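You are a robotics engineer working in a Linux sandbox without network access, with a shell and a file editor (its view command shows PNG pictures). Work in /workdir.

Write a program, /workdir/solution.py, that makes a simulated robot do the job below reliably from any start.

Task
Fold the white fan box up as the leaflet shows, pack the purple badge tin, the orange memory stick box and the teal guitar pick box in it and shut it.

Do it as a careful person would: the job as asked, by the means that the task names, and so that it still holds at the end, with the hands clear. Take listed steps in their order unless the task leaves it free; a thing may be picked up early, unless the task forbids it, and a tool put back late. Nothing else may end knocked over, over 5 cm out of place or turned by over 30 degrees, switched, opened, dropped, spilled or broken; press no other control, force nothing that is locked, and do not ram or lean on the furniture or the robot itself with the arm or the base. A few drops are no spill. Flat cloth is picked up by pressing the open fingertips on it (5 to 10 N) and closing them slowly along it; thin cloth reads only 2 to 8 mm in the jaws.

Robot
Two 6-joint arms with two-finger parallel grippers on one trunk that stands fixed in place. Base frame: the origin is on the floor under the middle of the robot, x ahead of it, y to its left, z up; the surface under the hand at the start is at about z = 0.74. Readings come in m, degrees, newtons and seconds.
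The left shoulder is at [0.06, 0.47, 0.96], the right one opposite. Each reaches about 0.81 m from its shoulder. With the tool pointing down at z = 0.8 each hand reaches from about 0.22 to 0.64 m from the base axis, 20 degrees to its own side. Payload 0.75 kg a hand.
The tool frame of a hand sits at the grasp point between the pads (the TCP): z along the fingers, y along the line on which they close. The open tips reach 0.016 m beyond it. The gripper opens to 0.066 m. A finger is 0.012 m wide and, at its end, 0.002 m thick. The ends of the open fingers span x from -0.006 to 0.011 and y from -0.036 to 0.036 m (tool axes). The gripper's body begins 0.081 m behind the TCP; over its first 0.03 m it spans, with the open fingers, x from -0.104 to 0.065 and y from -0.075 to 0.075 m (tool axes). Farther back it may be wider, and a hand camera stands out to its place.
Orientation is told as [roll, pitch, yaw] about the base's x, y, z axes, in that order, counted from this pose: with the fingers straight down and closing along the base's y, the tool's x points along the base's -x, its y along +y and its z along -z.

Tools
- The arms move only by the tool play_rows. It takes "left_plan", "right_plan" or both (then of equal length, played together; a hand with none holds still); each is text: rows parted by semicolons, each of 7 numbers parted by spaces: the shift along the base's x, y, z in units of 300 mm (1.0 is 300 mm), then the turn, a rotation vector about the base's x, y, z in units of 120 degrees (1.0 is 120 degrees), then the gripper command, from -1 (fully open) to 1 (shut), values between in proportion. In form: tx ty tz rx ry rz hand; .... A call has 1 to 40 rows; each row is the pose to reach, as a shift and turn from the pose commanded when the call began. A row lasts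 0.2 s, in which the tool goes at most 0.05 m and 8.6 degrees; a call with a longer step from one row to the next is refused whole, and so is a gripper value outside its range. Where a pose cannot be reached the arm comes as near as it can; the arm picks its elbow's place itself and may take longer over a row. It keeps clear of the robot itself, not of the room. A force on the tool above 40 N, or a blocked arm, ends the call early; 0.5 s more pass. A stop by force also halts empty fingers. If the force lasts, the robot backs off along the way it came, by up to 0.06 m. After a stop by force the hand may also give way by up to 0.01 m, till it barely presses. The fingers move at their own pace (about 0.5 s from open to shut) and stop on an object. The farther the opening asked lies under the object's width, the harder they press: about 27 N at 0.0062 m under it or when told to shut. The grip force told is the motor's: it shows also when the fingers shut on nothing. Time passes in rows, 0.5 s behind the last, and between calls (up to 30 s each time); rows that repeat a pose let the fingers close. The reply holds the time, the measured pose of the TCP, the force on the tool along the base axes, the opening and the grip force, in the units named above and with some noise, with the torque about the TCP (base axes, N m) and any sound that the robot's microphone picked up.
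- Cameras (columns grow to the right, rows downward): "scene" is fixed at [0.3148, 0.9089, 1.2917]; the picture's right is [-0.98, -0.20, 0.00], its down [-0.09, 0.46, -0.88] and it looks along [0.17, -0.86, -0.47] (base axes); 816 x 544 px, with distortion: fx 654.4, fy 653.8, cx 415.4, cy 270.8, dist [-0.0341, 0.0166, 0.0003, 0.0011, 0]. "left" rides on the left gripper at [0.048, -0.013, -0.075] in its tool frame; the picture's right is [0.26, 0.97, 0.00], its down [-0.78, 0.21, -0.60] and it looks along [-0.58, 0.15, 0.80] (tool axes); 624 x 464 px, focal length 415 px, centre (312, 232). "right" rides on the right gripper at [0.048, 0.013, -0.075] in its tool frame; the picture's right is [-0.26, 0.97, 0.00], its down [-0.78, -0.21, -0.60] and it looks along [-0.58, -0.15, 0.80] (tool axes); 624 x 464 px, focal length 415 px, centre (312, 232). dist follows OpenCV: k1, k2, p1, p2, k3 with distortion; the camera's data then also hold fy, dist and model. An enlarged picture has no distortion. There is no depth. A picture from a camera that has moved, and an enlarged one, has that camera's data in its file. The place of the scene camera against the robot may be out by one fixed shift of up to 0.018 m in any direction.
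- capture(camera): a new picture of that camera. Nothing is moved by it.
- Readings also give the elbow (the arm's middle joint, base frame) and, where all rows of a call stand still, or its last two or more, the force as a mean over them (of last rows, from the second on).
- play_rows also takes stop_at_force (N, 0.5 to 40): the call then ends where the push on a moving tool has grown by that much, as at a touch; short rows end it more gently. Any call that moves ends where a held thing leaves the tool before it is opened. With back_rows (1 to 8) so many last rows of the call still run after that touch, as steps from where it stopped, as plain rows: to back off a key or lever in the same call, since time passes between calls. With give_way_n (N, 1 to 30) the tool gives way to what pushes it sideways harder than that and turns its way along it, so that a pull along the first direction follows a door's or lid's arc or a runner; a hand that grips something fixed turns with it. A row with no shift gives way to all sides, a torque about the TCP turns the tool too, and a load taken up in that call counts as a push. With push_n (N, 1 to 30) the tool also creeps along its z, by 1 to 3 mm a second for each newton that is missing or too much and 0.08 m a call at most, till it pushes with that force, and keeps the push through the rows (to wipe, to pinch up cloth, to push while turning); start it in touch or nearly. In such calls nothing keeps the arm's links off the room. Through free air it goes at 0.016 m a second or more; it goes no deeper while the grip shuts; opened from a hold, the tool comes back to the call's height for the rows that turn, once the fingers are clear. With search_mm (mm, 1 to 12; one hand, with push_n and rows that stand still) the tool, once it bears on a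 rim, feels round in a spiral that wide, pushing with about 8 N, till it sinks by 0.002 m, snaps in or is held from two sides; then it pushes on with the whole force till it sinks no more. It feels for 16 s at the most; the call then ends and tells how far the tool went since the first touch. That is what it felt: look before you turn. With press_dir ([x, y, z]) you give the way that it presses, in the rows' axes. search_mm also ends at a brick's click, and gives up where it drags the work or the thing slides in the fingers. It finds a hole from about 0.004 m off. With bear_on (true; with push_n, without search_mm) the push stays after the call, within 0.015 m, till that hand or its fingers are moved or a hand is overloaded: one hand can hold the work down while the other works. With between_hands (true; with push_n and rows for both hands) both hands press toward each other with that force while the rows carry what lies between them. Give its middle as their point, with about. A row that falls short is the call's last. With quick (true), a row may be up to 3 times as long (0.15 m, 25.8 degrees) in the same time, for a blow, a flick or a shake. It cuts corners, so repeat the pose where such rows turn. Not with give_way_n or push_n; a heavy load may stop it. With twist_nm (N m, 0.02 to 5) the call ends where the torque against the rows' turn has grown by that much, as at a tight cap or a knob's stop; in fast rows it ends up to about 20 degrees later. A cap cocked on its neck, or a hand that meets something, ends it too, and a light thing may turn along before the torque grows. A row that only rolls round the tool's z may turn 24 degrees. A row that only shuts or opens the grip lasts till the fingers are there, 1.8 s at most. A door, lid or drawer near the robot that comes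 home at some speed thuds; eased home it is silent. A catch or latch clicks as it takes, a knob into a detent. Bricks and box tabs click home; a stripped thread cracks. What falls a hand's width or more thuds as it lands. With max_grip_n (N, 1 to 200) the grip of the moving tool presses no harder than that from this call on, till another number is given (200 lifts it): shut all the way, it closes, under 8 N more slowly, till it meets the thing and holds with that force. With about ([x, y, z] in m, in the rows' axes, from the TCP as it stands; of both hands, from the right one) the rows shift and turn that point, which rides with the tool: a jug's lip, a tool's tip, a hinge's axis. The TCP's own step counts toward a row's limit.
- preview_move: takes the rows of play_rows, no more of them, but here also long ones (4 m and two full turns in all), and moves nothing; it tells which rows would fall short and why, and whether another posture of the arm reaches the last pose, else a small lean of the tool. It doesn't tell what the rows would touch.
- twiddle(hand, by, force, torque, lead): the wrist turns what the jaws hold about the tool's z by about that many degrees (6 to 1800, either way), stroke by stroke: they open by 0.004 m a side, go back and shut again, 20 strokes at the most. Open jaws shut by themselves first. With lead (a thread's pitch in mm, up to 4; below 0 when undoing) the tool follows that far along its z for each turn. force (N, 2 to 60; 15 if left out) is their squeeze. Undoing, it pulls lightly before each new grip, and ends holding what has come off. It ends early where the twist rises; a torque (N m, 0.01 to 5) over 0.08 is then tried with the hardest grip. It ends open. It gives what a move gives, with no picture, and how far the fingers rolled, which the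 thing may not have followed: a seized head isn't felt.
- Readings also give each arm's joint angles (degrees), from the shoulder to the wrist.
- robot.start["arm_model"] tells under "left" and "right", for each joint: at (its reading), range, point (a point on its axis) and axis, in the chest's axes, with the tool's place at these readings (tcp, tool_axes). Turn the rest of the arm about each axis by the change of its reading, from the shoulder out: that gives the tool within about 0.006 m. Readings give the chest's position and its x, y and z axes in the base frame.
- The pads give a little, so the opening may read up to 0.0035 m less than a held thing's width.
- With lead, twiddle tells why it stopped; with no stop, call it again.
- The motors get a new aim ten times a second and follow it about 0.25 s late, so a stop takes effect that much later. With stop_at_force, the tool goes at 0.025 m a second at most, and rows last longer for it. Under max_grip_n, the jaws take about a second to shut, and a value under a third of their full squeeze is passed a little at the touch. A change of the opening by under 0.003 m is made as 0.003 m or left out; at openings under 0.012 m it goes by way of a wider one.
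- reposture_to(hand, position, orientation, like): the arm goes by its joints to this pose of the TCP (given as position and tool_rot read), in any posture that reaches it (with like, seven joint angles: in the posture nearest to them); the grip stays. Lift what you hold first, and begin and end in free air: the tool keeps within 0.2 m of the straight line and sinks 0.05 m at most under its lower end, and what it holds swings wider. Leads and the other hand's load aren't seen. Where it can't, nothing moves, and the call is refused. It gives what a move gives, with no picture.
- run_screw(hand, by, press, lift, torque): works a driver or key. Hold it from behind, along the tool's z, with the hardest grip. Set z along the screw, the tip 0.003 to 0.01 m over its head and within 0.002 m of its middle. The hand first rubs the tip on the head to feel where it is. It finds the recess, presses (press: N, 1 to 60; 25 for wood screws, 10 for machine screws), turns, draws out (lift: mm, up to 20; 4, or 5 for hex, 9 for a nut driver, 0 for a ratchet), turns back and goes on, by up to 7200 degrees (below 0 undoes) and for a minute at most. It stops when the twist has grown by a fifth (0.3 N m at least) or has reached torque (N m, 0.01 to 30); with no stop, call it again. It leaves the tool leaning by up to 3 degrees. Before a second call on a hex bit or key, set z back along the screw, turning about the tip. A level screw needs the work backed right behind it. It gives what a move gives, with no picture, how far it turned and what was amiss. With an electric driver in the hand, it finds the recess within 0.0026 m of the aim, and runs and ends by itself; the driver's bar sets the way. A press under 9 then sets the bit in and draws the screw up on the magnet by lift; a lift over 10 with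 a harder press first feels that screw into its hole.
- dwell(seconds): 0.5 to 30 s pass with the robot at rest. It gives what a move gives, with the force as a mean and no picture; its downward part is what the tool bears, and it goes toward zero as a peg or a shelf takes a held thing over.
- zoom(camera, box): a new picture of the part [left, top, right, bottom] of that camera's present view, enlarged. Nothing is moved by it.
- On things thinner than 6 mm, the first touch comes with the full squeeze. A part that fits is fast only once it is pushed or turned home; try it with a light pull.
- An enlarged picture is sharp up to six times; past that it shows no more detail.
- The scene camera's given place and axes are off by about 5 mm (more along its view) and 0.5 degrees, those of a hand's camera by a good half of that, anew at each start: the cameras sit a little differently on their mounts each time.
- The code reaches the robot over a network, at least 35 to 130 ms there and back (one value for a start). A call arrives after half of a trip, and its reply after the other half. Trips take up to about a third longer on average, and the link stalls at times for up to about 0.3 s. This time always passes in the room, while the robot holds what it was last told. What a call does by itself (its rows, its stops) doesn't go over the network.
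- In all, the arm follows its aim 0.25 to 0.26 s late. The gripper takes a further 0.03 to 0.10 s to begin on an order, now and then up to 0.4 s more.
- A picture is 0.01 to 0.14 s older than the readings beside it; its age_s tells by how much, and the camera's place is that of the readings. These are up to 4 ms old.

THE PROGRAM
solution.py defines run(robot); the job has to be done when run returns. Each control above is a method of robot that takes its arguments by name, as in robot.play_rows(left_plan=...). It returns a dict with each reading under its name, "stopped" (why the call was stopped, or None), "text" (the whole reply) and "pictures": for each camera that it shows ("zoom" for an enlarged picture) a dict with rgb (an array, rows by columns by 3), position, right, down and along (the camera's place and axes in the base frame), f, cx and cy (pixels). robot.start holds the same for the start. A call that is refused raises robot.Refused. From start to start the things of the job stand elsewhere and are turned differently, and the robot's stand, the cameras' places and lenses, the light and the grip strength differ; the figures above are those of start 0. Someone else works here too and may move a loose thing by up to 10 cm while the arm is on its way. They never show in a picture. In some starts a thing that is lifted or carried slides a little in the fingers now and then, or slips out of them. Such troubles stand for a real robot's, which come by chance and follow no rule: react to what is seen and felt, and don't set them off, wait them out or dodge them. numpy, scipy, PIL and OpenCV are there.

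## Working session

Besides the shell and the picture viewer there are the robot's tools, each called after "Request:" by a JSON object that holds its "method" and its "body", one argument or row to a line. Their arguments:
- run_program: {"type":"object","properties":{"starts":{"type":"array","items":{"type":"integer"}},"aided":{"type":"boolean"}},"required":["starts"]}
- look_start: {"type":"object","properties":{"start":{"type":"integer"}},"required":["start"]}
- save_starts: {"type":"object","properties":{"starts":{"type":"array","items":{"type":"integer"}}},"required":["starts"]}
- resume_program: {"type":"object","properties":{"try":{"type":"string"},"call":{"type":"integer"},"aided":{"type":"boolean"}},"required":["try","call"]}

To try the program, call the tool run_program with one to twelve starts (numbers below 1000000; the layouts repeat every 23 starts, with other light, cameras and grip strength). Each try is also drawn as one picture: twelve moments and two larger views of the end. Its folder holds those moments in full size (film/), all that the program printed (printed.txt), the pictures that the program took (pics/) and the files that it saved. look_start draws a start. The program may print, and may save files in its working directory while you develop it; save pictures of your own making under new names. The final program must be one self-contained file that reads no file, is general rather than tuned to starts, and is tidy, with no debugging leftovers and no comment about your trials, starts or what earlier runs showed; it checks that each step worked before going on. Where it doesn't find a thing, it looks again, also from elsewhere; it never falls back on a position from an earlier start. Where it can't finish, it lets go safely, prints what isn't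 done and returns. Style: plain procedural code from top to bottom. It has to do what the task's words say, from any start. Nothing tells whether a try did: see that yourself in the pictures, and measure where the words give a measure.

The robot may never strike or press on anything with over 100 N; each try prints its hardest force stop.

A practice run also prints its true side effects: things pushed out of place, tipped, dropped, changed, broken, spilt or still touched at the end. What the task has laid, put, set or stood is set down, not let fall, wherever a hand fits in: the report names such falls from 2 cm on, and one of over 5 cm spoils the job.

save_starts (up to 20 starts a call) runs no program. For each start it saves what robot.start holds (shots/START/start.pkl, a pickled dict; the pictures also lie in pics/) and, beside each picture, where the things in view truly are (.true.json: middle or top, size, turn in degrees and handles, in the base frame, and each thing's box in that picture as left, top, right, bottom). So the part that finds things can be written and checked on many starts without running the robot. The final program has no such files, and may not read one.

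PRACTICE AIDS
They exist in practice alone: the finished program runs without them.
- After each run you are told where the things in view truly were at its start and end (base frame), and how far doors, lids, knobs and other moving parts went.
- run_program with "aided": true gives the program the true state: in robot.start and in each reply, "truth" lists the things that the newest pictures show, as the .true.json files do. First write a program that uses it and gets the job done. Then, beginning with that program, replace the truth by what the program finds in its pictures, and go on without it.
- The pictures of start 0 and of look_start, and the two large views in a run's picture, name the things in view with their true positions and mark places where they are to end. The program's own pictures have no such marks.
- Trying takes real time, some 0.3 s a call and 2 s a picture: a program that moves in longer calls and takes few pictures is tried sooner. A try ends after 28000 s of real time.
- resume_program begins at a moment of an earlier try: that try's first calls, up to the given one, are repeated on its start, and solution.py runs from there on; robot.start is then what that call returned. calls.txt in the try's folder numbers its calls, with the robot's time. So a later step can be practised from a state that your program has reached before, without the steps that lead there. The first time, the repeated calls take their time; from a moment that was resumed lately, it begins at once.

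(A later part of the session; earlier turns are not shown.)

Request:
{"method": "run_program", "body": {
  "starts": [89,91,92,93,94,95,96,97,98,99,129,136]
}}

```text
start 89: the program ran to its end; ended at 1475 s after 820 calls; force stops 6, the hardest at 50 N; side effects: none; picture: runs/132_start89/film.png
truly, at the start (base frame, m): white fan box middle [0.386, 0.081, 0.741], turned 6.0 degrees; purple badge tin middle [0.352, -0.321, 0.758], turned 16.0 degrees; white fan box inside top [0.386, 0.082, 0.743], turned 6.0 degrees; orange memory stick box middle [0.367, -0.242, 0.757], turned -3.0 degrees; teal guitar pick box middle [0.347, -0.165, 0.757], turned 13.0 degrees; white fan box left side middle [0.277, 0.068, 0.741], turned to 0.0 degrees (shut 90.0, open 0.0); white fan box left front ear middle [0.288, -0.025, 0.741], turned to -0.0 degrees (shut 90.0, open 0.0); white fan box left back ear middle [0.267, 0.159, 0.741], turned to 0.0 degrees (shut 90.0, open 0.0); white fan box front wall middle [0.396, -0.011, 0.741], turned to -0.0 degrees (shut 90.0, open 0.0); white fan box wall top middle [0.399, -0.036, 0.741], turned to -0.0 degrees (shut 90.0, open 0.0); white fan box back wall middle [0.375, 0.172, 0.741], turned to -0.0 degrees (shut 90.0, open 0.0); white fan box inner wall middle [0.402, -0.062, 0.741], turned to 0.0 degrees (shut 90.0, open 0.0); brown goods board middle [0.357, -0.243, 0.744], turned 4.0 degrees; white fan box left lid wing middle [0.267, 0.249, 0.741], turned to 0.0 degrees (shut 90.0, open 0.0); white fan box right side middle [0.494, 0.093, 0.741], turned to 0.0 degrees (shut 90.0, open 0.0); yellow kids t-shirt middle [0.633, -0.386, 0.772], its own corners (two of the hem, then the upper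 outer ends) [[0.554, -0.39, 0.741], [0.626, -0.382, 0.741], [0.682, -0.484, 0.741], [0.578, -0.309, 0.741]], the middle of its top edge [0.717, -0.408, 0.745], 20% lying open
truly, at the end (base frame, m): white fan box middle [0.387, 0.184, 0.741], turned -20.0 degrees; white fan box inside top [0.387, 0.185, 0.743], turned -20.0 degrees; white fan box left back ear middle [0.351, 0.267, 0.764], turned to 89.4 degrees (shut 90.0, open 0.0); white fan box left lid wing middle [0.312, 0.215, 0.769], turned to 93.0 degrees (shut 90.0, open 0.0); white fan box left side middle [0.305, 0.213, 0.764], turned to 89.2 degrees (shut 90.0, open 0.0); white fan box lid middle [0.389, 0.19, 0.786], turned to 93.1 degrees (shut 90.0, open 0.0); white fan box back wall middle [0.41, 0.25, 0.764], turned to 87.2 degrees (shut 90.0, open 0.0); white fan box right back ear middle [0.467, 0.225, 0.764], turned to 89.4 degrees (shut 90.0, open 0.0); white fan box wall top middle [0.364, 0.122, 0.787], turned to 88.0 degrees (shut 90.0, open 0.0); white fan box lid flap middle [0.367, 0.129, 0.768], turned to 85.0 degrees (shut 90.0, open 0.0); white fan box inner wall middle [0.365, 0.125, 0.765], turned to 92.5 degrees (shut 90.0, open 0.0); white fan box front wall middle [0.363, 0.118, 0.764], turned to 89.4 degrees (shut 90.0, open 0.0); white fan box right lid wing middle [0.465, 0.161, 0.769], turned to 92.7 degrees (shut 90.0, open 0.0); white fan box right side middle [0.468, 0.154, 0.764], turned to 89.2 degrees (shut 90.0, open 0.0); brown goods board middle [0.357, -0.243, 0.744], turned 4.0 degrees
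truly, parts that move: white fan box left side turns from 90 (shut) to 0 (open) degrees: 0 at the start, 0 to 150.2 on the way, 89.2 at the end; white fan box left front ear turns from 90 (shut) to 0 (open) degrees: -0 at the start, -31 to 154.6 on the way, 89.6 at the end; white fan box left back ear turns from 90 (shut) to 0 (open) degrees: 0 at the start, -31.3 to 155.3 on the way, 89.4 at the end; white fan box front wall turns from 90 (shut) to 0 (open) degrees: -0 at the start, -0.1 to 91 on the way, 89.4 at the end; white fan box wall top turns from 90 (shut) to 0 (open) degrees: -0 at the start, -0 to 88.9 on the way, 88 at the end; white fan box back wall turns from 90 (shut) to 0 (open) degrees: -0 at the start, -0.9 to 90.6 on the way, 87.2 at the end; white fan box inner wall turns from 90 (shut) to 0 (open) degrees: 0 at the start, 0 to 123 on the way, 92.5 at the end; white fan box left lid wing turns from 90 (shut) to 0 (open) degrees: 0 at the start, 0 to 167.8 on the way, 93 at the end
The box is folded, packed and shut.

start 91: the program ran to its end; ended at 1374 s after 779 calls; force stops 5, the hardest at 50 N; side effects: none; picture: runs/132_start91/film.png
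truly, at the start (base frame, m): white fan box middle [0.347, 0.109, 0.741], turned -84.0 degrees; purple badge tin middle [0.35, -0.123, 0.758], turned -177.0 degrees; white fan box inside top [0.348, 0.109, 0.743], turned -84.0 degrees; orange memory stick box middle [0.319, -0.197, 0.757], turned 164.0 degrees; teal guitar pick box middle [0.322, -0.277, 0.757], turned -180.0 degrees; brown goods board middle [0.329, -0.199, 0.744], turned 171.0 degrees; white fan box right front ear middle [0.265, -0.01, 0.741], turned to -0.0 degrees (shut 90.0, open 0.0); white fan box right side middle [0.359, 0.001, 0.741], turned to 0.0 degrees (shut 90.0, open 0.0); white fan box front wall middle [0.255, 0.099, 0.741], turned to -0.0 degrees (shut 90.0, open 0.0); white fan box wall top middle [0.23, 0.096, 0.741], turned to -0.0 degrees (shut 90.0, open 0.0); white fan box inner wall middle [0.204, 0.093, 0.741], turned to -0.0 degrees (shut 90.0, open 0.0); white fan box right back ear middle [0.449, 0.011, 0.741], turned to 0.0 degrees (shut 90.0, open 0.0); white fan box back wall middle [0.438, 0.119, 0.741], turned to -0.0 degrees (shut 90.0, open 0.0); white fan box left front ear middle [0.241, 0.207, 0.741], turned to -0.0 degrees (shut 90.0, open 0.0); white fan box left side middle [0.334, 0.218, 0.741], turned to 0.0 degrees (shut 90.0, open 0.0); yellow kids t-shirt middle [0.633, -0.336, 0.772], its own corners (two of the hem, then the upper outer ends) [[0.554, -0.34, 0.741], [0.626, -0.332, 0.741], [0.682, -0.434, 0.741], [0.578, -0.259, 0.741]], the middle of its top edge [0.717, -0.358, 0.745], 20% lying open
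truly, at the end (base frame, m): white fan box middle [0.371, 0.175, 0.741], turned -19.0 degrees; white fan box inside top [0.371, 0.177, 0.743], turned -19.0 degrees; white fan box left lid wing middle [0.296, 0.205, 0.77], turned to 95.0 degrees (shut 90.0, open 0.0); white fan box back wall middle [0.393, 0.241, 0.764], turned to 87.2 degrees (shut 90.0, open 0.0); white fan box left side middle [0.289, 0.203, 0.764], turned to 89.2 degrees (shut 90.0, open 0.0); white fan box lid middle [0.373, 0.182, 0.786], turned to 92.9 degrees (shut 90.0, open 0.0); white fan box right back ear middle [0.45, 0.218, 0.764], turned to 89.3 degrees (shut 90.0, open 0.0); white fan box wall top middle [0.35, 0.112, 0.787], turned to 86.8 degrees (shut 90.0, open 0.0); white fan box left front ear middle [0.295, 0.131, 0.764], turned to 89.6 degrees (shut 90.0, open 0.0); white fan box lid flap middle [0.352, 0.12, 0.768], turned to 86.6 degrees (shut 90.0, open 0.0); white fan box inner wall middle [0.351, 0.116, 0.765], turned to 92.3 degrees (shut 90.0, open 0.0); white fan box right lid wing middle [0.45, 0.153, 0.769], turned to 89.9 degrees (shut 90.0, open 0.0); white fan box front wall middle [0.349, 0.109, 0.764], turned to 89.3 degrees (shut 90.0, open 0.0); white fan box right side middle [0.453, 0.147, 0.764], turned to 89.2 degrees (shut 90.0, open 0.0)
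truly, parts that move: white fan box right front ear turns from 90 (shut) to 0 (open) degrees: -0 at the start, -29.7 to 157.5 on the way, 89.6 at the end; white fan box right side turns from 90 (shut) to 0 (open) degrees: 0 at the start, 0 to 150 on the way, 89.2 at the end; white fan box front wall turns from 90 (shut) to 0 (open) degrees: -0 at the start, -0.1 to 91.3 on the way, 89.3 at the end; white fan box wall top turns from 90 (shut) to 0 (open) degrees: -0 at the start, -0 to 89.4 on the way, 86.8 at the end; white fan box inner wall turns from 90 (shut) to 0 (open) degrees: -0 at the start, -0 to 119.5 on the way, 92.3 at the end; white fan box right back ear turns from 90 (shut) to 0 (open) degrees: 0 at the start, -29.9 to 157 on the way, 89.3 at the end; white fan box back wall turns from 90 (shut) to 0 (open) degrees: -0 at the start, -0.5 to 90.6 on the way, 87.2 at the end; white fan box left front ear turns from 90 (shut) to 0 (open) degrees: -0 at the start, -31 to 152.7 on the way, 89.6 at the end
The box is folded, packed and shut.

start 92: the program ran to its end; ended at 1431 s after 771 calls; force stops 2, the hardest at 40 N; side effects: none; picture: runs/132_start92/film.png
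truly, at the start (base frame, m): white fan box middle [0.458, 0.238, 0.741], turned -75.0 degrees; purple badge tin middle [0.434, -0.022, 0.758], turned -180.0 degrees; white fan box inside top [0.46, 0.238, 0.743], turned -75.0 degrees; orange memory stick box middle [0.399, -0.094, 0.757], turned 161.0 degrees; teal guitar pick box middle [0.397, -0.173, 0.757], turned 177.0 degrees; white fan box inner wall middle [0.32, 0.201, 0.741], turned to 0.0 degrees (shut 90.0, open 0.0); white fan box wall top middle [0.345, 0.208, 0.741], turned to -0.0 degrees (shut 90.0, open 0.0); white fan box right front ear middle [0.395, 0.108, 0.741], turned to -0.0 degrees (shut 90.0, open 0.0); white fan box front wall middle [0.37, 0.214, 0.741], turned to -0.0 degrees (shut 90.0, open 0.0); white fan box right side middle [0.486, 0.132, 0.741], turned to 0.0 degrees (shut 90.0, open 0.0); white fan box left front ear middle [0.339, 0.319, 0.741], turned to -0.0 degrees (shut 90.0, open 0.0); brown goods board middle [0.409, -0.096, 0.744], turned 168.0 degrees; white fan box left side middle [0.431, 0.343, 0.741], turned to 0.0 degrees (shut 90.0, open 0.0); white fan box right back ear middle [0.574, 0.156, 0.741], turned to 0.0 degrees (shut 90.0, open 0.0); white fan box back wall middle [0.547, 0.261, 0.741], turned to -0.0 degrees (shut 90.0, open 0.0); white fan box left back ear middle [0.519, 0.366, 0.741], turned to 0.0 degrees (shut 90.0, open 0.0)
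truly, at the end (base frame, m): white fan box middle [0.381, 0.181, 0.741], turned -19.0 degrees; white fan box inside top [0.382, 0.182, 0.743], turned -19.0 degrees; white fan box left back ear middle [0.344, 0.263, 0.764], turned to 89.4 degrees (shut 90.0, open 0.0); white fan box left lid wing middle [0.304, 0.211, 0.769], turned to 87.5 degrees (shut 90.0, open 0.0); white fan box left side middle [0.299, 0.209, 0.764], turned to 89.2 degrees (shut 90.0, open 0.0); white fan box lid middle [0.384, 0.187, 0.786], turned to 93.0 degrees (shut 90.0, open 0.0); white fan box back wall middle [0.404, 0.247, 0.764], turned to 87.2 degrees (shut 90.0, open 0.0); white fan box right back ear middle [0.461, 0.223, 0.764], turned to 89.4 degrees (shut 90.0, open 0.0); white fan box left front ear middle [0.305, 0.137, 0.764], turned to 89.6 degrees (shut 90.0, open 0.0); white fan box wall top middle [0.36, 0.118, 0.787], turned to 87.9 degrees (shut 90.0, open 0.0); white fan box lid flap middle [0.363, 0.126, 0.768], turned to 85.3 degrees (shut 90.0, open 0.0); white fan box inner wall middle [0.361, 0.121, 0.765], turned to 92.4 degrees (shut 90.0, open 0.0); white fan box front wall middle [0.359, 0.115, 0.764], turned to 89.4 degrees (shut 90.0, open 0.0); white fan box right lid wing middle [0.46, 0.159, 0.769], turned to 91.8 degrees (shut 90.0, open 0.0); white fan box right side middle [0.463, 0.153, 0.764], turned to 89.2 degrees (shut 90.0, open 0.0)
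truly, parts that move: white fan box inner wall turns from 90 (shut) to 0 (open) degrees: 0 at the start, 0 to 119.9 on the way, 92.4 at the end; white fan box wall top turns from 90 (shut) to 0 (open) degrees: -0 at the start, -0 to 89 on the way, 87.9 at the end; white fan box right front ear turns from 90 (shut) to 0 (open) degrees: -0 at the start, -29.2 to 158.5 on the way, 89.6 at the end; white fan box front wall turns from 90 (shut) to 0 (open) degrees: -0 at the start, -0.1 to 91 on the way, 89.4 at the end; white fan box right side turns from 90 (shut) to 0 (open) degrees: 0 at the start, 0 to 149.4 on the way, 89.2 at the end; white fan box left front ear turns from 90 (shut) to 0 (open) degrees: -0 at the start, -31.2 to 156 on the way, 89.6 at the end; white fan box left side turns from 90 (shut) to 0 (open) degrees: 0 at the start, 0 to 150.2 on the way, 89.2 at the end; white fan box right back ear turns from 90 (shut) to 0 (open) degrees: 0 at the start, -29.4 to 155.8 on the way, 89.4 at the end
The box is folded, packed and shut.

start 93: the program ran to its end; ended at 1325 s after 778 calls; force stops 4, the hardest at 49 N; side effects: none; picture: runs/132_start93/film.png
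truly, at the start (base frame, m): white fan box middle [0.438, 0.235, 0.741], turned -79.0 degrees; purple badge tin middle [0.374, -0.086, 0.758], turned -118.0 degrees; white fan box inside top [0.439, 0.235, 0.743], turned -79.0 degrees; orange memory stick box middle [0.422, -0.151, 0.757], turned -137.0 degrees; teal guitar pick box middle [0.491, -0.189, 0.757], turned -121.0 degrees; brown goods board middle [0.428, -0.143, 0.744], turned -130.0 degrees; white fan box inner wall middle [0.297, 0.208, 0.741], turned to 0.0 degrees (shut 90.0, open 0.0); white fan box wall top middle [0.322, 0.213, 0.741], turned to -0.0 degrees (shut 90.0, open 0.0); white fan box front wall middle [0.347, 0.218, 0.741], turned to -0.0 degrees (shut 90.0, open 0.0); white fan box right front ear middle [0.365, 0.11, 0.741], turned to -0.0 degrees (shut 90.0, open 0.0); white fan box right side middle [0.458, 0.128, 0.741], turned to 0.0 degrees (shut 90.0, open 0.0); white fan box left front ear middle [0.325, 0.325, 0.741], turned to -0.0 degrees (shut 90.0, open 0.0); white fan box left side middle [0.417, 0.342, 0.741], turned to 0.0 degrees (shut 90.0, open 0.0); white fan box back wall middle [0.528, 0.252, 0.741], turned to -0.0 degrees (shut 90.0, open 0.0); white fan box right back ear middle [0.548, 0.145, 0.741], turned to 0.0 degrees (shut 90.0, open 0.0); white fan box left back ear middle [0.507, 0.359, 0.741], turned to 0.0 degrees (shut 90.0, open 0.0)
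truly, at the end (base frame, m): white fan box middle [0.381, 0.174, 0.741], turned -18.0 degrees; white fan box inside top [0.381, 0.175, 0.743], turned -18.0 degrees; white fan box left back ear middle [0.343, 0.256, 0.764], turned to 89.3 degrees (shut 90.0, open 0.0); white fan box left lid wing middle [0.305, 0.203, 0.769], turned to 92.6 degrees (shut 90.0, open 0.0); white fan box left side middle [0.298, 0.201, 0.764], turned to 89.2 degrees (shut 90.0, open 0.0); white fan box back wall middle [0.403, 0.24, 0.764], turned to 87.2 degrees (shut 90.0, open 0.0); white fan box lid middle [0.383, 0.18, 0.786], turned to 92.9 degrees (shut 90.0, open 0.0); white fan box left front ear middle [0.305, 0.129, 0.764], turned to 89.6 degrees (shut 90.0, open 0.0); white fan box wall top middle [0.36, 0.111, 0.787], turned to 87.4 degrees (shut 90.0, open 0.0); white fan box lid flap middle [0.363, 0.119, 0.768], turned to 86.6 degrees (shut 90.0, open 0.0); white fan box inner wall middle [0.361, 0.115, 0.765], turned to 91.7 degrees (shut 90.0, open 0.0); white fan box front wall middle [0.359, 0.108, 0.764], turned to 89.3 degrees (shut 90.0, open 0.0); white fan box right lid wing middle [0.459, 0.152, 0.77], turned to 94.8 degrees (shut 90.0, open 0.0); white fan box right side middle [0.463, 0.146, 0.764], turned to 89.2 degrees (shut 90.0, open 0.0)
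truly, parts that move: white fan box inner wall turns from 90 (shut) to 0 (open) degrees: 0 at the start, 0 to 122.6 on the way, 91.7 at the end; white fan box wall top turns from 90 (shut) to 0 (open) degrees: -0 at the start, -0 to 89.5 on the way, 87.4 at the end; white fan box front wall turns from 90 (shut) to 0 (open) degrees: -0 at the start, -0.1 to 91.1 on the way, 89.3 at the end; white fan box right front ear turns from 90 (shut) to 0 (open) degrees: -0 at the start, -33.2 to 158.2 on the way, 89.6 at the end; white fan box right side turns from 90 (shut) to 0 (open) degrees: 0 at the start, 0 to 150.6 on the way, 89.2 at the end; white fan box left front ear turns from 90 (shut) to 0 (open) degrees: -0 at the start, -32.4 to 154.9 on the way, 89.6 at the end; white fan box left side turns from 90 (shut) to 0 (open) degrees: 0 at the start, 0 to 150.5 on the way, 89.2 at the end; white fan box back wall turns from 90 (shut) to 0 (open) degrees: -0 at the start, -1 to 90.6 on the way, 87.2 at the end
The box is folded, packed and shut.

start 94: the program ran to its end; ended at 1356 s after 775 calls; force stops 3, the hardest at 54 N; side effects: none; picture: runs/132_start94/film.png
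truly, at the start (base frame, m): white fan box middle [0.523, 0.173, 0.741], turned 3.0 degrees; purple badge tin middle [0.491, -0.126, 0.758], turned 162.0 degrees; white fan box inside top [0.523, 0.175, 0.743], turned 3.0 degrees; orange memory stick box middle [0.435, -0.183, 0.757], turned 143.0 degrees; teal guitar pick box middle [0.409, -0.258, 0.757], turned 159.0 degrees; white fan box left side middle [0.414, 0.168, 0.741], turned to 0.0 degrees (shut 90.0, open 0.0); white fan box left front ear middle [0.42, 0.074, 0.741], turned to -0.0 degrees (shut 90.0, open 0.0); white fan box left back ear middle [0.41, 0.259, 0.741], turned to 0.0 degrees (shut 90.0, open 0.0); white fan box front wall middle [0.528, 0.082, 0.741], turned to -0.0 degrees (shut 90.0, open 0.0); white fan box wall top middle [0.53, 0.056, 0.741], turned to -0.0 degrees (shut 90.0, open 0.0); white fan box inner wall middle [0.531, 0.031, 0.741], turned to 0.0 degrees (shut 90.0, open 0.0); white fan box back wall middle [0.518, 0.265, 0.741], turned to -0.0 degrees (shut 90.0, open 0.0); white fan box left lid wing middle [0.415, 0.349, 0.741], turned to 0.0 degrees (shut 90.0, open 0.0); brown goods board middle [0.443, -0.188, 0.744], turned 150.0 degrees; white fan box lid middle [0.514, 0.351, 0.741], turned to 0.0 degrees (shut 90.0, open 0.0); white fan box right side middle [0.632, 0.179, 0.741], turned to 0.0 degrees (shut 90.0, open 0.0)
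truly, at the end (base frame, m): white fan box middle [0.383, 0.18, 0.741], turned -18.0 degrees; white fan box inside top [0.383, 0.182, 0.743], turned -18.0 degrees; white fan box left lid wing middle [0.307, 0.209, 0.769], turned to 91.9 degrees (shut 90.0, open 0.0); white fan box left side middle [0.3, 0.207, 0.764], turned to 89.2 degrees (shut 90.0, open 0.0); white fan box back wall middle [0.404, 0.247, 0.764], turned to 87.2 degrees (shut 90.0, open 0.0); white fan box lid middle [0.385, 0.187, 0.786], turned to 92.9 degrees (shut 90.0, open 0.0); white fan box wall top middle [0.362, 0.117, 0.787], turned to 87.8 degrees (shut 90.0, open 0.0); white fan box left front ear middle [0.307, 0.135, 0.764], turned to 89.6 degrees (shut 90.0, open 0.0); white fan box lid flap middle [0.365, 0.125, 0.768], turned to 86.6 degrees (shut 90.0, open 0.0); white fan box inner wall middle [0.363, 0.121, 0.765], turned to 91.3 degrees (shut 90.0, open 0.0); white fan box right lid wing middle [0.461, 0.159, 0.769], turned to 93.8 degrees (shut 90.0, open 0.0); white fan box front wall middle [0.361, 0.114, 0.764], turned to 89.3 degrees (shut 90.0, open 0.0); white fan box right side middle [0.465, 0.153, 0.764], turned to 89.2 degrees (shut 90.0, open 0.0)
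truly, parts that move: white fan box left side turns from 90 (shut) to 0 (open) degrees: 0 at the start, 0 to 149.4 on the way, 89.2 at the end; white fan box left front ear turns from 90 (shut) to 0 (open) degrees: -0 at the start, -28.2 to 155.7 on the way, 89.6 at the end; white fan box left back ear turns from 90 (shut) to 0 (open) degrees: 0 at the start, -28.3 to 154.6 on the way, 89.4 at the end; white fan box front wall turns from 90 (shut) to 0 (open) degrees: -0 at the start, -0.2 to 91.2 on the way, 89.3 at the end; white fan box wall top turns from 90 (shut) to 0 (open) degrees: -0 at the start, -0 to 89.9 on the way, 87.8 at the end; white fan box inner wall turns from 90 (shut) to 0 (open) degrees: 0 at the start, 0 to 110.6 on the way, 91.3 at the end; white fan box back wall turns from 90 (shut) to 0 (open) degrees: -0 at the start, -0.8 to 90.6 on the way, 87.2 at the end; white fan box left lid wing turns from 90 (shut) to 0 (open) degrees: 0 at the start, 0 to 164.3 on the way, 91.9 at the end
The box is folded, packed and shut.

start 95: the program ran to its end; ended at 1173 s after 663 calls; force stops 1, the hardest at 40 N; side effects: none; picture: runs/132_start95/film.png
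truly, at the start (base frame, m): white fan box middle [0.421, 0.29, 0.741], turned -91.0 degrees; purple badge tin middle [0.438, -0.018, 0.758], turned -167.0 degrees; white fan box inside top [0.422, 0.29, 0.743], turned -91.0 degrees; orange memory stick box middle [0.42, -0.096, 0.757], turned 174.0 degrees; teal guitar pick box middle [0.437, -0.174, 0.757], turned -170.0 degrees; brown goods board middle [0.43, -0.096, 0.744], turned -179.0 degrees; white fan box right front ear middle [0.324, 0.182, 0.741], turned to -0.0 degrees (shut 90.0, open 0.0); white fan box right side middle [0.419, 0.18, 0.741], turned to 0.0 degrees (shut 90.0, open 0.0); white fan box front wall middle [0.329, 0.291, 0.741], turned to -0.0 degrees (shut 90.0, open 0.0); white fan box wall top middle [0.303, 0.292, 0.741], turned to -0.0 degrees (shut 90.0, open 0.0); white fan box inner wall middle [0.277, 0.292, 0.741], turned to 0.0 degrees (shut 90.0, open 0.0); white fan box right back ear middle [0.51, 0.179, 0.741], turned to 0.0 degrees (shut 90.0, open 0.0); white fan box back wall middle [0.512, 0.288, 0.741], turned to -0.0 degrees (shut 90.0, open 0.0); white fan box left front ear middle [0.328, 0.4, 0.741], turned to -0.0 degrees (shut 90.0, open 0.0); white fan box left side middle [0.423, 0.399, 0.741], turned to 0.0 degrees (shut 90.0, open 0.0); white fan box right lid wing middle [0.6, 0.187, 0.741], turned to 0.0 degrees (shut 90.0, open 0.0)
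truly, at the end (base frame, m): white fan box middle [0.389, 0.188, 0.741], turned -19.0 degrees; white fan box inside top [0.389, 0.189, 0.743], turned -19.0 degrees; white fan box left back ear middle [0.353, 0.27, 0.764], turned to 89.3 degrees (shut 90.0, open 0.0); white fan box left lid wing middle [0.313, 0.219, 0.769], turned to 90.3 degrees (shut 90.0, open 0.0); white fan box left side middle [0.307, 0.216, 0.764], turned to 89.2 degrees (shut 90.0, open 0.0); white fan box lid middle [0.391, 0.194, 0.786], turned to 93.1 degrees (shut 90.0, open 0.0); white fan box back wall middle [0.412, 0.254, 0.764], turned to 87.2 degrees (shut 90.0, open 0.0); white fan box left front ear middle [0.312, 0.144, 0.764], turned to 89.6 degrees (shut 90.0, open 0.0); white fan box wall top middle [0.367, 0.125, 0.787], turned to 88.0 degrees (shut 90.0, open 0.0); white fan box lid flap middle [0.37, 0.133, 0.768], turned to 84.9 degrees (shut 90.0, open 0.0); white fan box inner wall middle [0.368, 0.128, 0.765], turned to 92.6 degrees (shut 90.0, open 0.0); white fan box front wall middle [0.366, 0.122, 0.764], turned to 89.4 degrees (shut 90.0, open 0.0); white fan box right lid wing middle [0.468, 0.165, 0.769], turned to 89.7 degrees (shut 90.0, open 0.0); white fan box right side middle [0.471, 0.159, 0.764], turned to 89.2 degrees (shut 90.0, open 0.0)
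truly, parts that move: white fan box right front ear turns from 90 (shut) to 0 (open) degrees: -0 at the start, -30.4 to 156.8 on the way, 89.6 at the end; white fan box right side turns from 90 (shut) to 0 (open) degrees: 0 at the start, 0 to 150 on the way, 89.2 at the end; white fan box front wall turns from 90 (shut) to 0 (open) degrees: -0 at the start, -0.1 to 90.8 on the way, 89.4 at the end; white fan box wall top turns from 90 (shut) to 0 (open) degrees: -0 at the start, -0 to 89.4 on the way, 88 at the end; white fan box inner wall turns from 90 (shut) to 0 (open) degrees: 0 at the start, 0 to 119.9 on the way, 92.6 at the end; white fan box right back ear turns from 90 (shut) to 0 (open) degrees: 0 at the start, -30.7 to 155.5 on the way, 89.4 at the end; white fan box back wall turns from 90 (shut) to 0 (open) degrees: -0 at the start, -0.5 to 90.6 on the way, 87.2 at the end; white fan box left front ear turns from 90 (shut) to 0 (open) degrees: -0 at the start, -31.4 to 153.7 on the way, 89.6 at the end
The box is folded, packed and shut.

start 96: the program ran to its end; ended at 1253 s after 721 calls; force stops 3, the hardest at 52 N; side effects: none; picture: runs/132_start96/film.png
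truly, at the start (base frame, m): white fan box middle [0.446, 0.179, 0.741], turned -59.0 degrees; purple badge tin middle [0.446, -0.276, 0.758], turned 47.0 degrees; white fan box inside top [0.447, 0.18, 0.743], turned -59.0 degrees; orange memory stick box middle [0.418, -0.201, 0.757], turned 28.0 degrees; teal guitar pick box middle [0.36, -0.146, 0.757], turned 44.0 degrees; white fan box wall top middle [0.344, 0.119, 0.741], turned to -0.0 degrees (shut 90.0, open 0.0); white fan box inner wall middle [0.323, 0.106, 0.741], turned to 0.0 degrees (shut 90.0, open 0.0); white fan box front wall middle [0.367, 0.132, 0.741], turned to -0.0 degrees (shut 90.0, open 0.0); white fan box right front ear middle [0.42, 0.037, 0.741], turned to -0.0 degrees (shut 90.0, open 0.0); white fan box left front ear middle [0.309, 0.225, 0.741], turned to -0.0 degrees (shut 90.0, open 0.0); white fan box right side middle [0.501, 0.085, 0.741], turned to 0.0 degrees (shut 90.0, open 0.0); white fan box left side middle [0.39, 0.273, 0.741], turned to 0.0 degrees (shut 90.0, open 0.0); brown goods board middle [0.41, -0.207, 0.744], turned 35.0 degrees; white fan box back wall middle [0.525, 0.226, 0.741], turned to -0.0 degrees (shut 90.0, open 0.0); white fan box right back ear middle [0.58, 0.132, 0.741], turned to 0.0 degrees (shut 90.0, open 0.0); white fan box left back ear middle [0.469, 0.319, 0.741], turned to 0.0 degrees (shut 90.0, open 0.0)
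truly, at the end (base frame, m): white fan box middle [0.389, 0.18, 0.741], turned -17.0 degrees; white fan box inside top [0.39, 0.181, 0.743], turned -17.0 degrees; white fan box left back ear middle [0.35, 0.261, 0.764], turned to 89.3 degrees (shut 90.0, open 0.0); white fan box left lid wing middle [0.313, 0.208, 0.769], turned to 93.7 degrees (shut 90.0, open 0.0); white fan box left side middle [0.306, 0.205, 0.764], turned to 89.2 degrees (shut 90.0, open 0.0); white fan box back wall middle [0.41, 0.247, 0.764], turned to 87.2 degrees (shut 90.0, open 0.0); white fan box lid middle [0.391, 0.186, 0.786], turned to 93.0 degrees (shut 90.0, open 0.0); white fan box wall top middle [0.37, 0.116, 0.787], turned to 88.8 degrees (shut 90.0, open 0.0); white fan box left front ear middle [0.314, 0.134, 0.764], turned to 89.6 degrees (shut 90.0, open 0.0); white fan box lid flap middle [0.372, 0.124, 0.768], turned to 86.1 degrees (shut 90.0, open 0.0); white fan box inner wall middle [0.371, 0.12, 0.764], turned to 90.7 degrees (shut 90.0, open 0.0); white fan box right lid wing middle [0.468, 0.16, 0.769], turned to 94.3 degrees (shut 90.0, open 0.0); white fan box front wall middle [0.369, 0.113, 0.764], turned to 89.4 degrees (shut 90.0, open 0.0); white fan box right side middle [0.472, 0.154, 0.764], turned to 89.2 degrees (shut 90.0, open 0.0)
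truly, parts that move: white fan box wall top turns from 90 (shut) to 0 (open) degrees: -0 at the start, -0 to 90.3 on the way, 88.8 at the end; white fan box inner wall turns from 90 (shut) to 0 (open) degrees: 0 at the start, -0.1 to 112 on the way, 90.7 at the end; white fan box front wall turns from 90 (shut) to 0 (open) degrees: -0 at the start, -0.1 to 91.1 on the way, 89.4 at the end; white fan box right front ear turns from 90 (shut) to 0 (open) degrees: -0 at the start, -32.5 to 158.3 on the way, 89.6 at the end; white fan box left front ear turns from 90 (shut) to 0 (open) degrees: -0 at the start, -31.8 to 157.3 on the way, 89.6 at the end; white fan box right side turns from 90 (shut) to 0 (open) degrees: 0 at the start, 0 to 150.5 on the way, 89.2 at the end; white fan box left side turns from 90 (shut) to 0 (open) degrees: 0 at the start, 0 to 150.3 on the way, 89.2 at the end; white fan box back wall turns from 90 (shut) to 0 (open) degrees: -0 at the start, -0.9 to 90.6 on the way, 87.2 at the end
The box is folded, packed and shut.

start 97: the program ran to its end; ended at 1174 s after 675 calls; force stops 0; side effects: none; picture: runs/132_start97/film.png
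truly, at the start (base frame, m): white fan box middle [0.364, 0.195, 0.741], turned -108.0 degrees; purple badge tin middle [0.443, -0.205, 0.758], turned 75.0 degrees; white fan box inside top [0.366, 0.194, 0.743], turned -108.0 degrees; orange memory stick box middle [0.382, -0.152, 0.757], turned 56.0 degrees; teal guitar pick box middle [0.306, -0.13, 0.757], turned 72.0 degrees; brown goods board middle [0.378, -0.161, 0.744], turned 63.0 degrees; white fan box right side middle [0.331, 0.091, 0.741], turned to 0.0 degrees (shut 90.0, open 0.0); white fan box right front ear middle [0.241, 0.12, 0.741], turned to -0.0 degrees (shut 90.0, open 0.0); white fan box right back ear middle [0.418, 0.063, 0.741], turned to 0.0 degrees (shut 90.0, open 0.0); white fan box front wall middle [0.277, 0.223, 0.741], turned to -0.0 degrees (shut 90.0, open 0.0); white fan box back wall middle [0.452, 0.167, 0.741], turned to -0.0 degrees (shut 90.0, open 0.0); white fan box wall top middle [0.252, 0.231, 0.741], turned to -0.0 degrees (shut 90.0, open 0.0); white fan box inner wall middle [0.228, 0.238, 0.741], turned to 0.0 degrees (shut 90.0, open 0.0); yellow kids t-shirt middle [0.633, -0.286, 0.772], its own corners (two of the hem, then the upper outer ends) [[0.554, -0.29, 0.741], [0.626, -0.282, 0.741], [0.682, -0.384, 0.741], [0.578, -0.209, 0.741]], the middle of its top edge [0.717, -0.308, 0.745], 20% lying open; white fan box right lid wing middle [0.507, 0.045, 0.741], turned to 0.0 degrees (shut 90.0, open 0.0); white fan box left side middle [0.398, 0.299, 0.741], turned to 0.0 degrees (shut 90.0, open 0.0)
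truly, at the end (base frame, m): white fan box middle [0.387, 0.184, 0.741], turned -17.0 degrees; white fan box inside top [0.387, 0.185, 0.743], turned -17.0 degrees; white fan box left back ear middle [0.347, 0.265, 0.764], turned to 89.3 degrees (shut 90.0, open 0.0); white fan box left lid wing middle [0.311, 0.212, 0.769], turned to 93.9 degrees (shut 90.0, open 0.0); white fan box left side middle [0.304, 0.209, 0.764], turned to 89.2 degrees (shut 90.0, open 0.0); white fan box back wall middle [0.407, 0.251, 0.764], turned to 87.2 degrees (shut 90.0, open 0.0); white fan box lid middle [0.389, 0.191, 0.786], turned to 93.1 degrees (shut 90.0, open 0.0); white fan box wall top middle [0.367, 0.121, 0.787], turned to 88.1 degrees (shut 90.0, open 0.0); white fan box left front ear middle [0.312, 0.138, 0.764], turned to 89.6 degrees (shut 90.0, open 0.0); white fan box lid flap middle [0.37, 0.129, 0.768], turned to 86.5 degrees (shut 90.0, open 0.0); white fan box inner wall middle [0.368, 0.124, 0.765], turned to 90.9 degrees (shut 90.0, open 0.0); white fan box right lid wing middle [0.465, 0.164, 0.769], turned to 94.4 degrees (shut 90.0, open 0.0); white fan box front wall middle [0.366, 0.118, 0.764], turned to 89.3 degrees (shut 90.0, open 0.0); white fan box right side middle [0.47, 0.158, 0.764], turned to 89.2 degrees (shut 90.0, open 0.0)
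truly, parts that move: white fan box right side turns from 90 (shut) to 0 (open) degrees: 0 at the start, 0 to 150.3 on the way, 89.2 at the end; white fan box right front ear turns from 90 (shut) to 0 (open) degrees: -0 at the start, -31.8 to 157.9 on the way, 89.6 at the end; white fan box right back ear turns from 90 (shut) to 0 (open) degrees: 0 at the start, -32.2 to 156.7 on the way, 89.3 at the end; white fan box front wall turns from 90 (shut) to 0 (open) degrees: -0 at the start, -0.1 to 91 on the way, 89.3 at the end; white fan box back wall turns from 90 (shut) to 0 (open) degrees: -0 at the start, -0.9 to 90.6 on the way, 87.2 at the end; white fan box wall top turns from 90 (shut) to 0 (open) degrees: -0 at the start, -0 to 90.3 on the way, 88.1 at the end; white fan box inner wall turns from 90 (shut) to 0 (open) degrees: 0 at the start, 0 to 111.3 on the way, 90.9 at the end; white fan box right lid wing turns from 90 (shut) to 0 (open) degrees: 0 at the start, 0 to 170.2 on the way, 94.4 at the end
The box is folded, packed and shut.

start 98: the program ran to its end; ended at 1566 s after 813 calls; force stops 1, the hardest at 40 N; side effects: none; picture: runs/132_start98/film.png
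truly, at the start (base frame, m): white fan box middle [0.448, 0.164, 0.741], turned -35.0 degrees; purple badge tin middle [0.392, -0.211, 0.758], turned -60.0 degrees; white fan box inside top [0.449, 0.166, 0.743], turned -35.0 degrees; orange memory stick box middle [0.472, -0.206, 0.757], turned -79.0 degrees; teal guitar pick box middle [0.542, -0.168, 0.757], turned -63.0 degrees; brown goods board middle [0.469, -0.197, 0.744], turned -72.0 degrees; white fan box left front ear middle [0.304, 0.149, 0.741], turned to -0.0 degrees (shut 90.0, open 0.0); white fan box left side middle [0.358, 0.227, 0.741], turned to 0.0 degrees (shut 90.0, open 0.0); white fan box front wall middle [0.395, 0.089, 0.741], turned to -0.0 degrees (shut 90.0, open 0.0); white fan box wall top middle [0.381, 0.068, 0.741], turned to -0.0 degrees (shut 90.0, open 0.0); white fan box inner wall middle [0.366, 0.047, 0.741], turned to 0.0 degrees (shut 90.0, open 0.0); white fan box left back ear middle [0.41, 0.301, 0.741], turned to 0.0 degrees (shut 90.0, open 0.0); white fan box back wall middle [0.5, 0.24, 0.741], turned to -0.0 degrees (shut 90.0, open 0.0); white fan box right front ear middle [0.484, 0.025, 0.741], turned to -0.0 degrees (shut 90.0, open 0.0); white fan box right side middle [0.537, 0.102, 0.741], turned to 0.0 degrees (shut 90.0, open 0.0); yellow kids t-shirt middle [0.733, -0.336, 0.772], its own corners (two of the hem, then the upper outer ends) [[0.654, -0.34, 0.741], [0.726, -0.332, 0.741], [0.782, -0.434, 0.741], [0.678, -0.259, 0.741]], the middle of its top edge [0.817, -0.358, 0.745], 20% lying open
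truly, at the end (base frame, m): white fan box middle [0.364, 0.134, 0.741], turned -9.0 degrees; white fan box inside top [0.364, 0.136, 0.743], turned -9.0 degrees; white fan box back wall middle [0.375, 0.203, 0.764], turned to 87.3 degrees (shut 90.0, open 0.0); white fan box lid middle [0.365, 0.141, 0.786], turned to 93.5 degrees (shut 90.0, open 0.0); white fan box left lid wing middle [0.284, 0.152, 0.769], turned to 91.8 degrees (shut 90.0, open 0.0); white fan box left side middle [0.278, 0.148, 0.764], turned to 89.3 degrees (shut 90.0, open 0.0); white fan box wall top middle [0.353, 0.069, 0.787], turned to 90.0 degrees (shut 90.0, open 0.0); white fan box right lid wing middle [0.444, 0.126, 0.769], turned to 93.9 degrees (shut 90.0, open 0.0); white fan box lid flap middle [0.354, 0.077, 0.767], turned to 86.1 degrees (shut 90.0, open 0.0); white fan box right side middle [0.449, 0.12, 0.764], turned to 89.3 degrees (shut 90.0, open 0.0); white fan box inner wall middle [0.354, 0.073, 0.764], turned to 89.1 degrees (shut 90.0, open 0.0); white fan box front wall middle [0.353, 0.066, 0.764], turned to 89.3 degrees (shut 90.0, open 0.0)
truly, parts that move: white fan box left front ear turns from 90 (shut) to 0 (open) degrees: -0 at the start, -30.8 to 158.8 on the way, 89.6 at the end; white fan box left side turns from 90 (shut) to 0 (open) degrees: 0 at the start, 0 to 150 on the way, 89.3 at the end; white fan box front wall turns from 90 (shut) to 0 (open) degrees: -0 at the start, -0.1 to 90.7 on the way, 89.3 at the end; white fan box wall top turns from 90 (shut) to 0 (open) degrees: -0 at the start, -0 to 91.3 on the way, 90 at the end; white fan box inner wall turns from 90 (shut) to 0 (open) degrees: 0 at the start, 0 to 109.9 on the way, 89.1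 at the end; white fan box left back ear turns from 90 (shut) to 0 (open) degrees: 0 at the start, -31.1 to 156.4 on the way, 89.3 at the end; white fan box back wall turns from 90 (shut) to 0 (open) degrees: -0 at the start, -0.7 to 90.6 on the way, 87.3 at the end; white fan box right front ear turns from 90 (shut) to 0 (open) degrees: -0 at the start, -28.9 to 159.7 on the way, 89.6 at the end
The box is folded, packed and shut.

start 99: the program ran to its end; ended at 1357 s after 779 calls; force stops 1, the hardest at 40 N; side effects: none; picture: runs/132_start99/film.png
truly, at the start (base frame, m): white fan box middle [0.492, 0.216, 0.741], turned 8.0 degrees; purple badge tin middle [0.543, -0.205, 0.758], turned 97.0 degrees; white fan box inside top [0.492, 0.218, 0.743], turned 8.0 degrees; orange memory stick box middle [0.467, -0.178, 0.757], turned 78.0 degrees; teal guitar pick box middle [0.388, -0.186, 0.757], turned 94.0 degrees; white fan box left side middle [0.384, 0.2, 0.741], turned to 0.0 degrees (shut 90.0, open 0.0); white fan box left back ear middle [0.371, 0.29, 0.741], turned to 0.0 degrees (shut 90.0, open 0.0); white fan box left front ear middle [0.398, 0.107, 0.741], turned to -0.0 degrees (shut 90.0, open 0.0); white fan box back wall middle [0.479, 0.307, 0.741], turned to -0.0 degrees (shut 90.0, open 0.0); white fan box front wall middle [0.505, 0.125, 0.741], turned to -0.0 degrees (shut 90.0, open 0.0); white fan box wall top middle [0.509, 0.099, 0.741], turned to -0.0 degrees (shut 90.0, open 0.0); white fan box left lid wing middle [0.368, 0.381, 0.741], turned to 0.0 degrees (shut 90.0, open 0.0); white fan box inner wall middle [0.513, 0.074, 0.741], turned to 0.0 degrees (shut 90.0, open 0.0); white fan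 box lid middle [0.466, 0.392, 0.741], turned to 0.0 degrees (shut 90.0, open 0.0); white fan box right side middle [0.6, 0.232, 0.741], turned to 0.0 degrees (shut 90.0, open 0.0); brown goods board middle [0.466, -0.188, 0.744], turned 85.0 degrees
truly, at the end (base frame, m): white fan box middle [0.383, 0.172, 0.741], turned -19.0 degrees; white fan box inside top [0.384, 0.174, 0.743], turned -19.0 degrees; white fan box left back ear middle [0.347, 0.254, 0.764], turned to 89.3 degrees (shut 90.0, open 0.0); white fan box left lid wing middle [0.309, 0.202, 0.769], turned to 97.4 degrees (shut 90.0, open 0.0); white fan box left side middle [0.301, 0.201, 0.764], turned to 89.2 degrees (shut 90.0, open 0.0); white fan box back wall middle [0.406, 0.238, 0.764], turned to 87.2 degrees (shut 90.0, open 0.0); white fan box lid middle [0.385, 0.179, 0.786], turned to 93.0 degrees (shut 90.0, open 0.0); white fan box left front ear middle [0.306, 0.129, 0.764], turned to 89.6 degrees (shut 90.0, open 0.0); white fan box wall top middle [0.361, 0.11, 0.787], turned to 87.2 degrees (shut 90.0, open 0.0); white fan box lid flap middle [0.364, 0.117, 0.768], turned to 86.6 degrees (shut 90.0, open 0.0); white fan box inner wall middle [0.363, 0.113, 0.765], turned to 91.8 degrees (shut 90.0, open 0.0); white fan box front wall middle [0.36, 0.106, 0.764], turned to 89.3 degrees (shut 90.0, open 0.0); white fan box right lid wing middle [0.462, 0.149, 0.769], turned to 88.5 degrees (shut 90.0, open 0.0); white fan box right side middle [0.465, 0.143, 0.764], turned to 89.2 degrees (shut 90.0, open 0.0)
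truly, parts that move: white fan box left side turns from 90 (shut) to 0 (open) degrees: 0 at the start, 0 to 150.7 on the way, 89.2 at the end; white fan box left back ear turns from 90 (shut) to 0 (open) degrees: 0 at the start, -33.8 to 155.7 on the way, 89.3 at the end; white fan box left front ear turns from 90 (shut) to 0 (open) degrees: -0 at the start, -33.5 to 156 on the way, 89.6 at the end; white fan box back wall turns from 90 (shut) to 0 (open) degrees: -0 at the start, -0.6 to 90.6 on the way, 87.2 at the end; white fan box front wall turns from 90 (shut) to 0 (open) degrees: -0 at the start, -0.1 to 91.1 on the way, 89.3 at the end; white fan box wall top turns from 90 (shut) to 0 (open) degrees: -0 at the start, -0 to 89.5 on the way, 87.2 at the end; white fan box left lid wing turns from 90 (shut) to 0 (open) degrees: 0 at the start, 0 to 172 on the way, 97.4 at the end; white fan box inner wall turns from 90 (shut) to 0 (open) degrees: 0 at the start, 0 to 122.6 on the way, 91.8 at the end
The box is folded, packed and shut.

start 129: the program ran to its end; ended at 1427 s after 758 calls; force stops 2, the hardest at 40 N; side effects: none; picture: runs/132_start129/film.png
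truly, at the start (base frame, m): white fan box middle [0.319, 0.133, 0.741], turned -73.0 degrees; purple badge tin middle [0.589, -0.166, 0.758], turned 64.0 degrees; white fan box inside top [0.32, 0.134, 0.743], turned -73.0 degrees; orange memory stick box middle [0.539, -0.102, 0.757], turned 45.0 degrees; teal guitar pick box middle [0.468, -0.066, 0.757], turned 61.0 degrees; brown goods board middle [0.533, -0.11, 0.744], turned 52.0 degrees; white fan box back wall middle [0.407, 0.16, 0.741], turned to -0.0 degrees (shut 90.0, open 0.0); white fan box front wall middle [0.231, 0.107, 0.741], turned to -0.0 degrees (shut 90.0, open 0.0); white fan box left side middle [0.287, 0.238, 0.741], turned to 0.0 degrees (shut 90.0, open 0.0); white fan box right side middle [0.35, 0.029, 0.741], turned to 0.0 degrees (shut 90.0, open 0.0); white fan box wall top middle [0.206, 0.099, 0.741], turned to -0.0 degrees (shut 90.0, open 0.0); white fan box left back ear middle [0.375, 0.264, 0.741], turned to 0.0 degrees (shut 90.0, open 0.0); white fan box left front ear middle [0.197, 0.21, 0.741], turned to -0.0 degrees (shut 90.0, open 0.0); white fan box inner wall middle [0.182, 0.092, 0.741], turned to -0.0 degrees (shut 90.0, open 0.0); white fan box right back ear middle [0.438, 0.055, 0.741], turned to 0.0 degrees (shut 90.0, open 0.0); white fan box right front ear middle [0.26, 0.002, 0.741], turned to -0.0 degrees (shut 90.0, open 0.0)
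truly, at the end (base frame, m): white fan box middle [0.364, 0.162, 0.741], turned -18.0 degrees; white fan box inside top [0.364, 0.164, 0.743], turned -18.0 degrees; white fan box left lid wing middle [0.288, 0.191, 0.77], turned to 92.6 degrees (shut 90.0, open 0.0); white fan box back wall middle [0.386, 0.229, 0.764], turned to 87.2 degrees (shut 90.0, open 0.0); white fan box lid middle [0.366, 0.169, 0.786], turned to 92.9 degrees (shut 90.0, open 0.0); white fan box left side middle [0.281, 0.189, 0.764], turned to 89.2 degrees (shut 90.0, open 0.0); white fan box wall top middle [0.343, 0.099, 0.787], turned to 86.8 degrees (shut 90.0, open 0.0); white fan box left front ear middle [0.288, 0.117, 0.764], turned to 89.6 degrees (shut 90.0, open 0.0); white fan box lid flap middle [0.346, 0.107, 0.768], turned to 86.7 degrees (shut 90.0, open 0.0); white fan box right lid wing middle [0.442, 0.141, 0.77], turned to 93.9 degrees (shut 90.0, open 0.0); white fan box inner wall middle [0.345, 0.103, 0.765], turned to 92.3 degrees (shut 90.0, open 0.0); white fan box front wall middle [0.342, 0.096, 0.764], turned to 89.3 degrees (shut 90.0, open 0.0); white fan box right side middle [0.446, 0.135, 0.764], turned to 89.2 degrees (shut 90.0, open 0.0); white fan box right front ear middle [0.399, 0.081, 0.764], turned to 89.6 degrees (shut 90.0, open 0.0)
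truly, parts that move: white fan box back wall turns from 90 (shut) to 0 (open) degrees: -0 at the start, -1.7 to 90.6 on the way, 87.2 at the end; white fan box front wall turns from 90 (shut) to 0 (open) degrees: -0 at the start, -0.1 to 90.7 on the way, 89.3 at the end; white fan box left side turns from 90 (shut) to 0 (open) degrees: 0 at the start, 0 to 150.6 on the way, 89.2 at the end; white fan box right side turns from 90 (shut) to 0 (open) degrees: 0 at the start, 0 to 151.5 on the way, 89.2 at the end; white fan box wall top turns from 90 (shut) to 0 (open) degrees: -0 at the start, -0 to 89.3 on the way, 86.8 at the end; white fan box left back ear turns from 90 (shut) to 0 (open) degrees: 0 at the start, -33 to 155 on the way, 89.3 at the end; white fan box left front ear turns from 90 (shut) to 0 (open) degrees: -0 at the start, -32.7 to 154.7 on the way, 89.6 at the end; white fan box inner wall turns from 90 (shut) to 0 (open) degrees: -0 at the start, -0 to 120.3 on the way, 92.3 at the end
The box is folded, packed and shut.

start 136: the program ran to its end; ended at 1495 s after 825 calls; force stops 9, the hardest at 46 N; side effects: none; picture: runs/132_start136/film.png
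truly, at the start (base frame, m): white fan box middle [0.343, 0.154, 0.741], turned -34.0 degrees; purple badge tin middle [0.622, -0.128, 0.758], turned 74.0 degrees; white fan box inside top [0.344, 0.155, 0.743], turned -34.0 degrees; orange memory stick box middle [0.562, -0.074, 0.757], turned 55.0 degrees; teal guitar pick box middle [0.486, -0.051, 0.757], turned 71.0 degrees; white fan box back wall middle [0.394, 0.23, 0.741], turned to -0.0 degrees (shut 90.0, open 0.0); white fan box left back ear middle [0.303, 0.29, 0.741], turned to 0.0 degrees (shut 90.0, open 0.0); white fan box left side middle [0.252, 0.214, 0.741], turned to 0.0 degrees (shut 90.0, open 0.0); white fan box inner wall middle [0.264, 0.035, 0.741], turned to -0.0 degrees (shut 90.0, open 0.0); white fan box lid middle [0.442, 0.303, 0.741], turned to -0.0 degrees (shut 90.0, open 0.0); white fan box wall top middle [0.278, 0.056, 0.741], turned to -0.0 degrees (shut 90.0, open 0.0); white fan box right front ear middle [0.382, 0.015, 0.741], turned to -0.0 degrees (shut 90.0, open 0.0); white fan box left lid wing middle [0.361, 0.36, 0.741], turned to 0.0 degrees (shut 90.0, open 0.0); white fan box right back ear middle [0.484, 0.17, 0.741], turned to 0.0 degrees (shut 90.0, open 0.0); white fan box right side middle [0.434, 0.094, 0.741], turned to 0.0 degrees (shut 90.0, open 0.0); white fan box front wall middle [0.292, 0.078, 0.741], turned to -0.0 degrees (shut 90.0, open 0.0)
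truly, at the end (base frame, m): white fan box middle [0.361, 0.159, 0.741], turned -23.0 degrees; white fan box inside top [0.362, 0.161, 0.743], turned -23.0 degrees; white fan box left lid wing middle [0.289, 0.194, 0.769], turned to 96.5 degrees (shut 90.0, open 0.0); white fan box back wall middle [0.388, 0.224, 0.764], turned to 87.2 degrees (shut 90.0, open 0.0); white fan box left side middle [0.281, 0.193, 0.764], turned to 89.2 degrees (shut 90.0, open 0.0); white fan box lid middle [0.364, 0.166, 0.786], turned to 93.1 degrees (shut 90.0, open 0.0); white fan box wall top middle [0.336, 0.098, 0.787], turned to 87.5 degrees (shut 90.0, open 0.0); white fan box lid flap middle [0.339, 0.106, 0.768], turned to 86.5 degrees (shut 90.0, open 0.0); white fan box inner wall middle [0.337, 0.102, 0.765], turned to 91.6 degrees (shut 90.0, open 0.0); white fan box right lid wing middle [0.437, 0.132, 0.769], turned to 95.3 degrees (shut 90.0, open 0.0); white fan box front wall middle [0.334, 0.095, 0.764], turned to 89.3 degrees (shut 90.0, open 0.0); white fan box right side middle [0.441, 0.126, 0.764], turned to 89.2 degrees (shut 90.0, open 0.0); white fan box right front ear middle [0.39, 0.076, 0.764], turned to 89.6 degrees (shut 90.0, open 0.0)
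truly, parts that move: white fan box back wall turns from 90 (shut) to 0 (open) degrees: -0 at the start, -1.5 to 90.6 on the way, 87.2 at the end; white fan box left back ear turns from 90 (shut) to 0 (open) degrees: 0 at the start, -42.3 to 154.1 on the way, 89.3 at the end; white fan box left side turns from 90 (shut) to 0 (open) degrees: 0 at the start, 0 to 153.2 on the way, 89.2 at the end; white fan box inner wall turns from 90 (shut) to 0 (open) degrees: -0 at the start, -0 to 121 on the way, 91.6 at the end; white fan box lid turns from 90 (shut) to 0 (open) degrees: -0 at the start, -0.2 to 93.1 on the way, 93.1 at the end; white fan box wall top turns from 90 (shut) to 0 (open) degrees: -0 at the start, -0 to 89.5 on the way, 87.5 at the end; white fan box right front ear turns from 90 (shut) to 0 (open) degrees: -0 at the start, -31.3 to 156.2 on the way, 89.6 at the end; white fan box left lid wing turns from 90 (shut) to 0 (open) degrees: 0 at the start, 0 to 172 on the way, 96.5 at the end
The box is folded, packed and shut.
```

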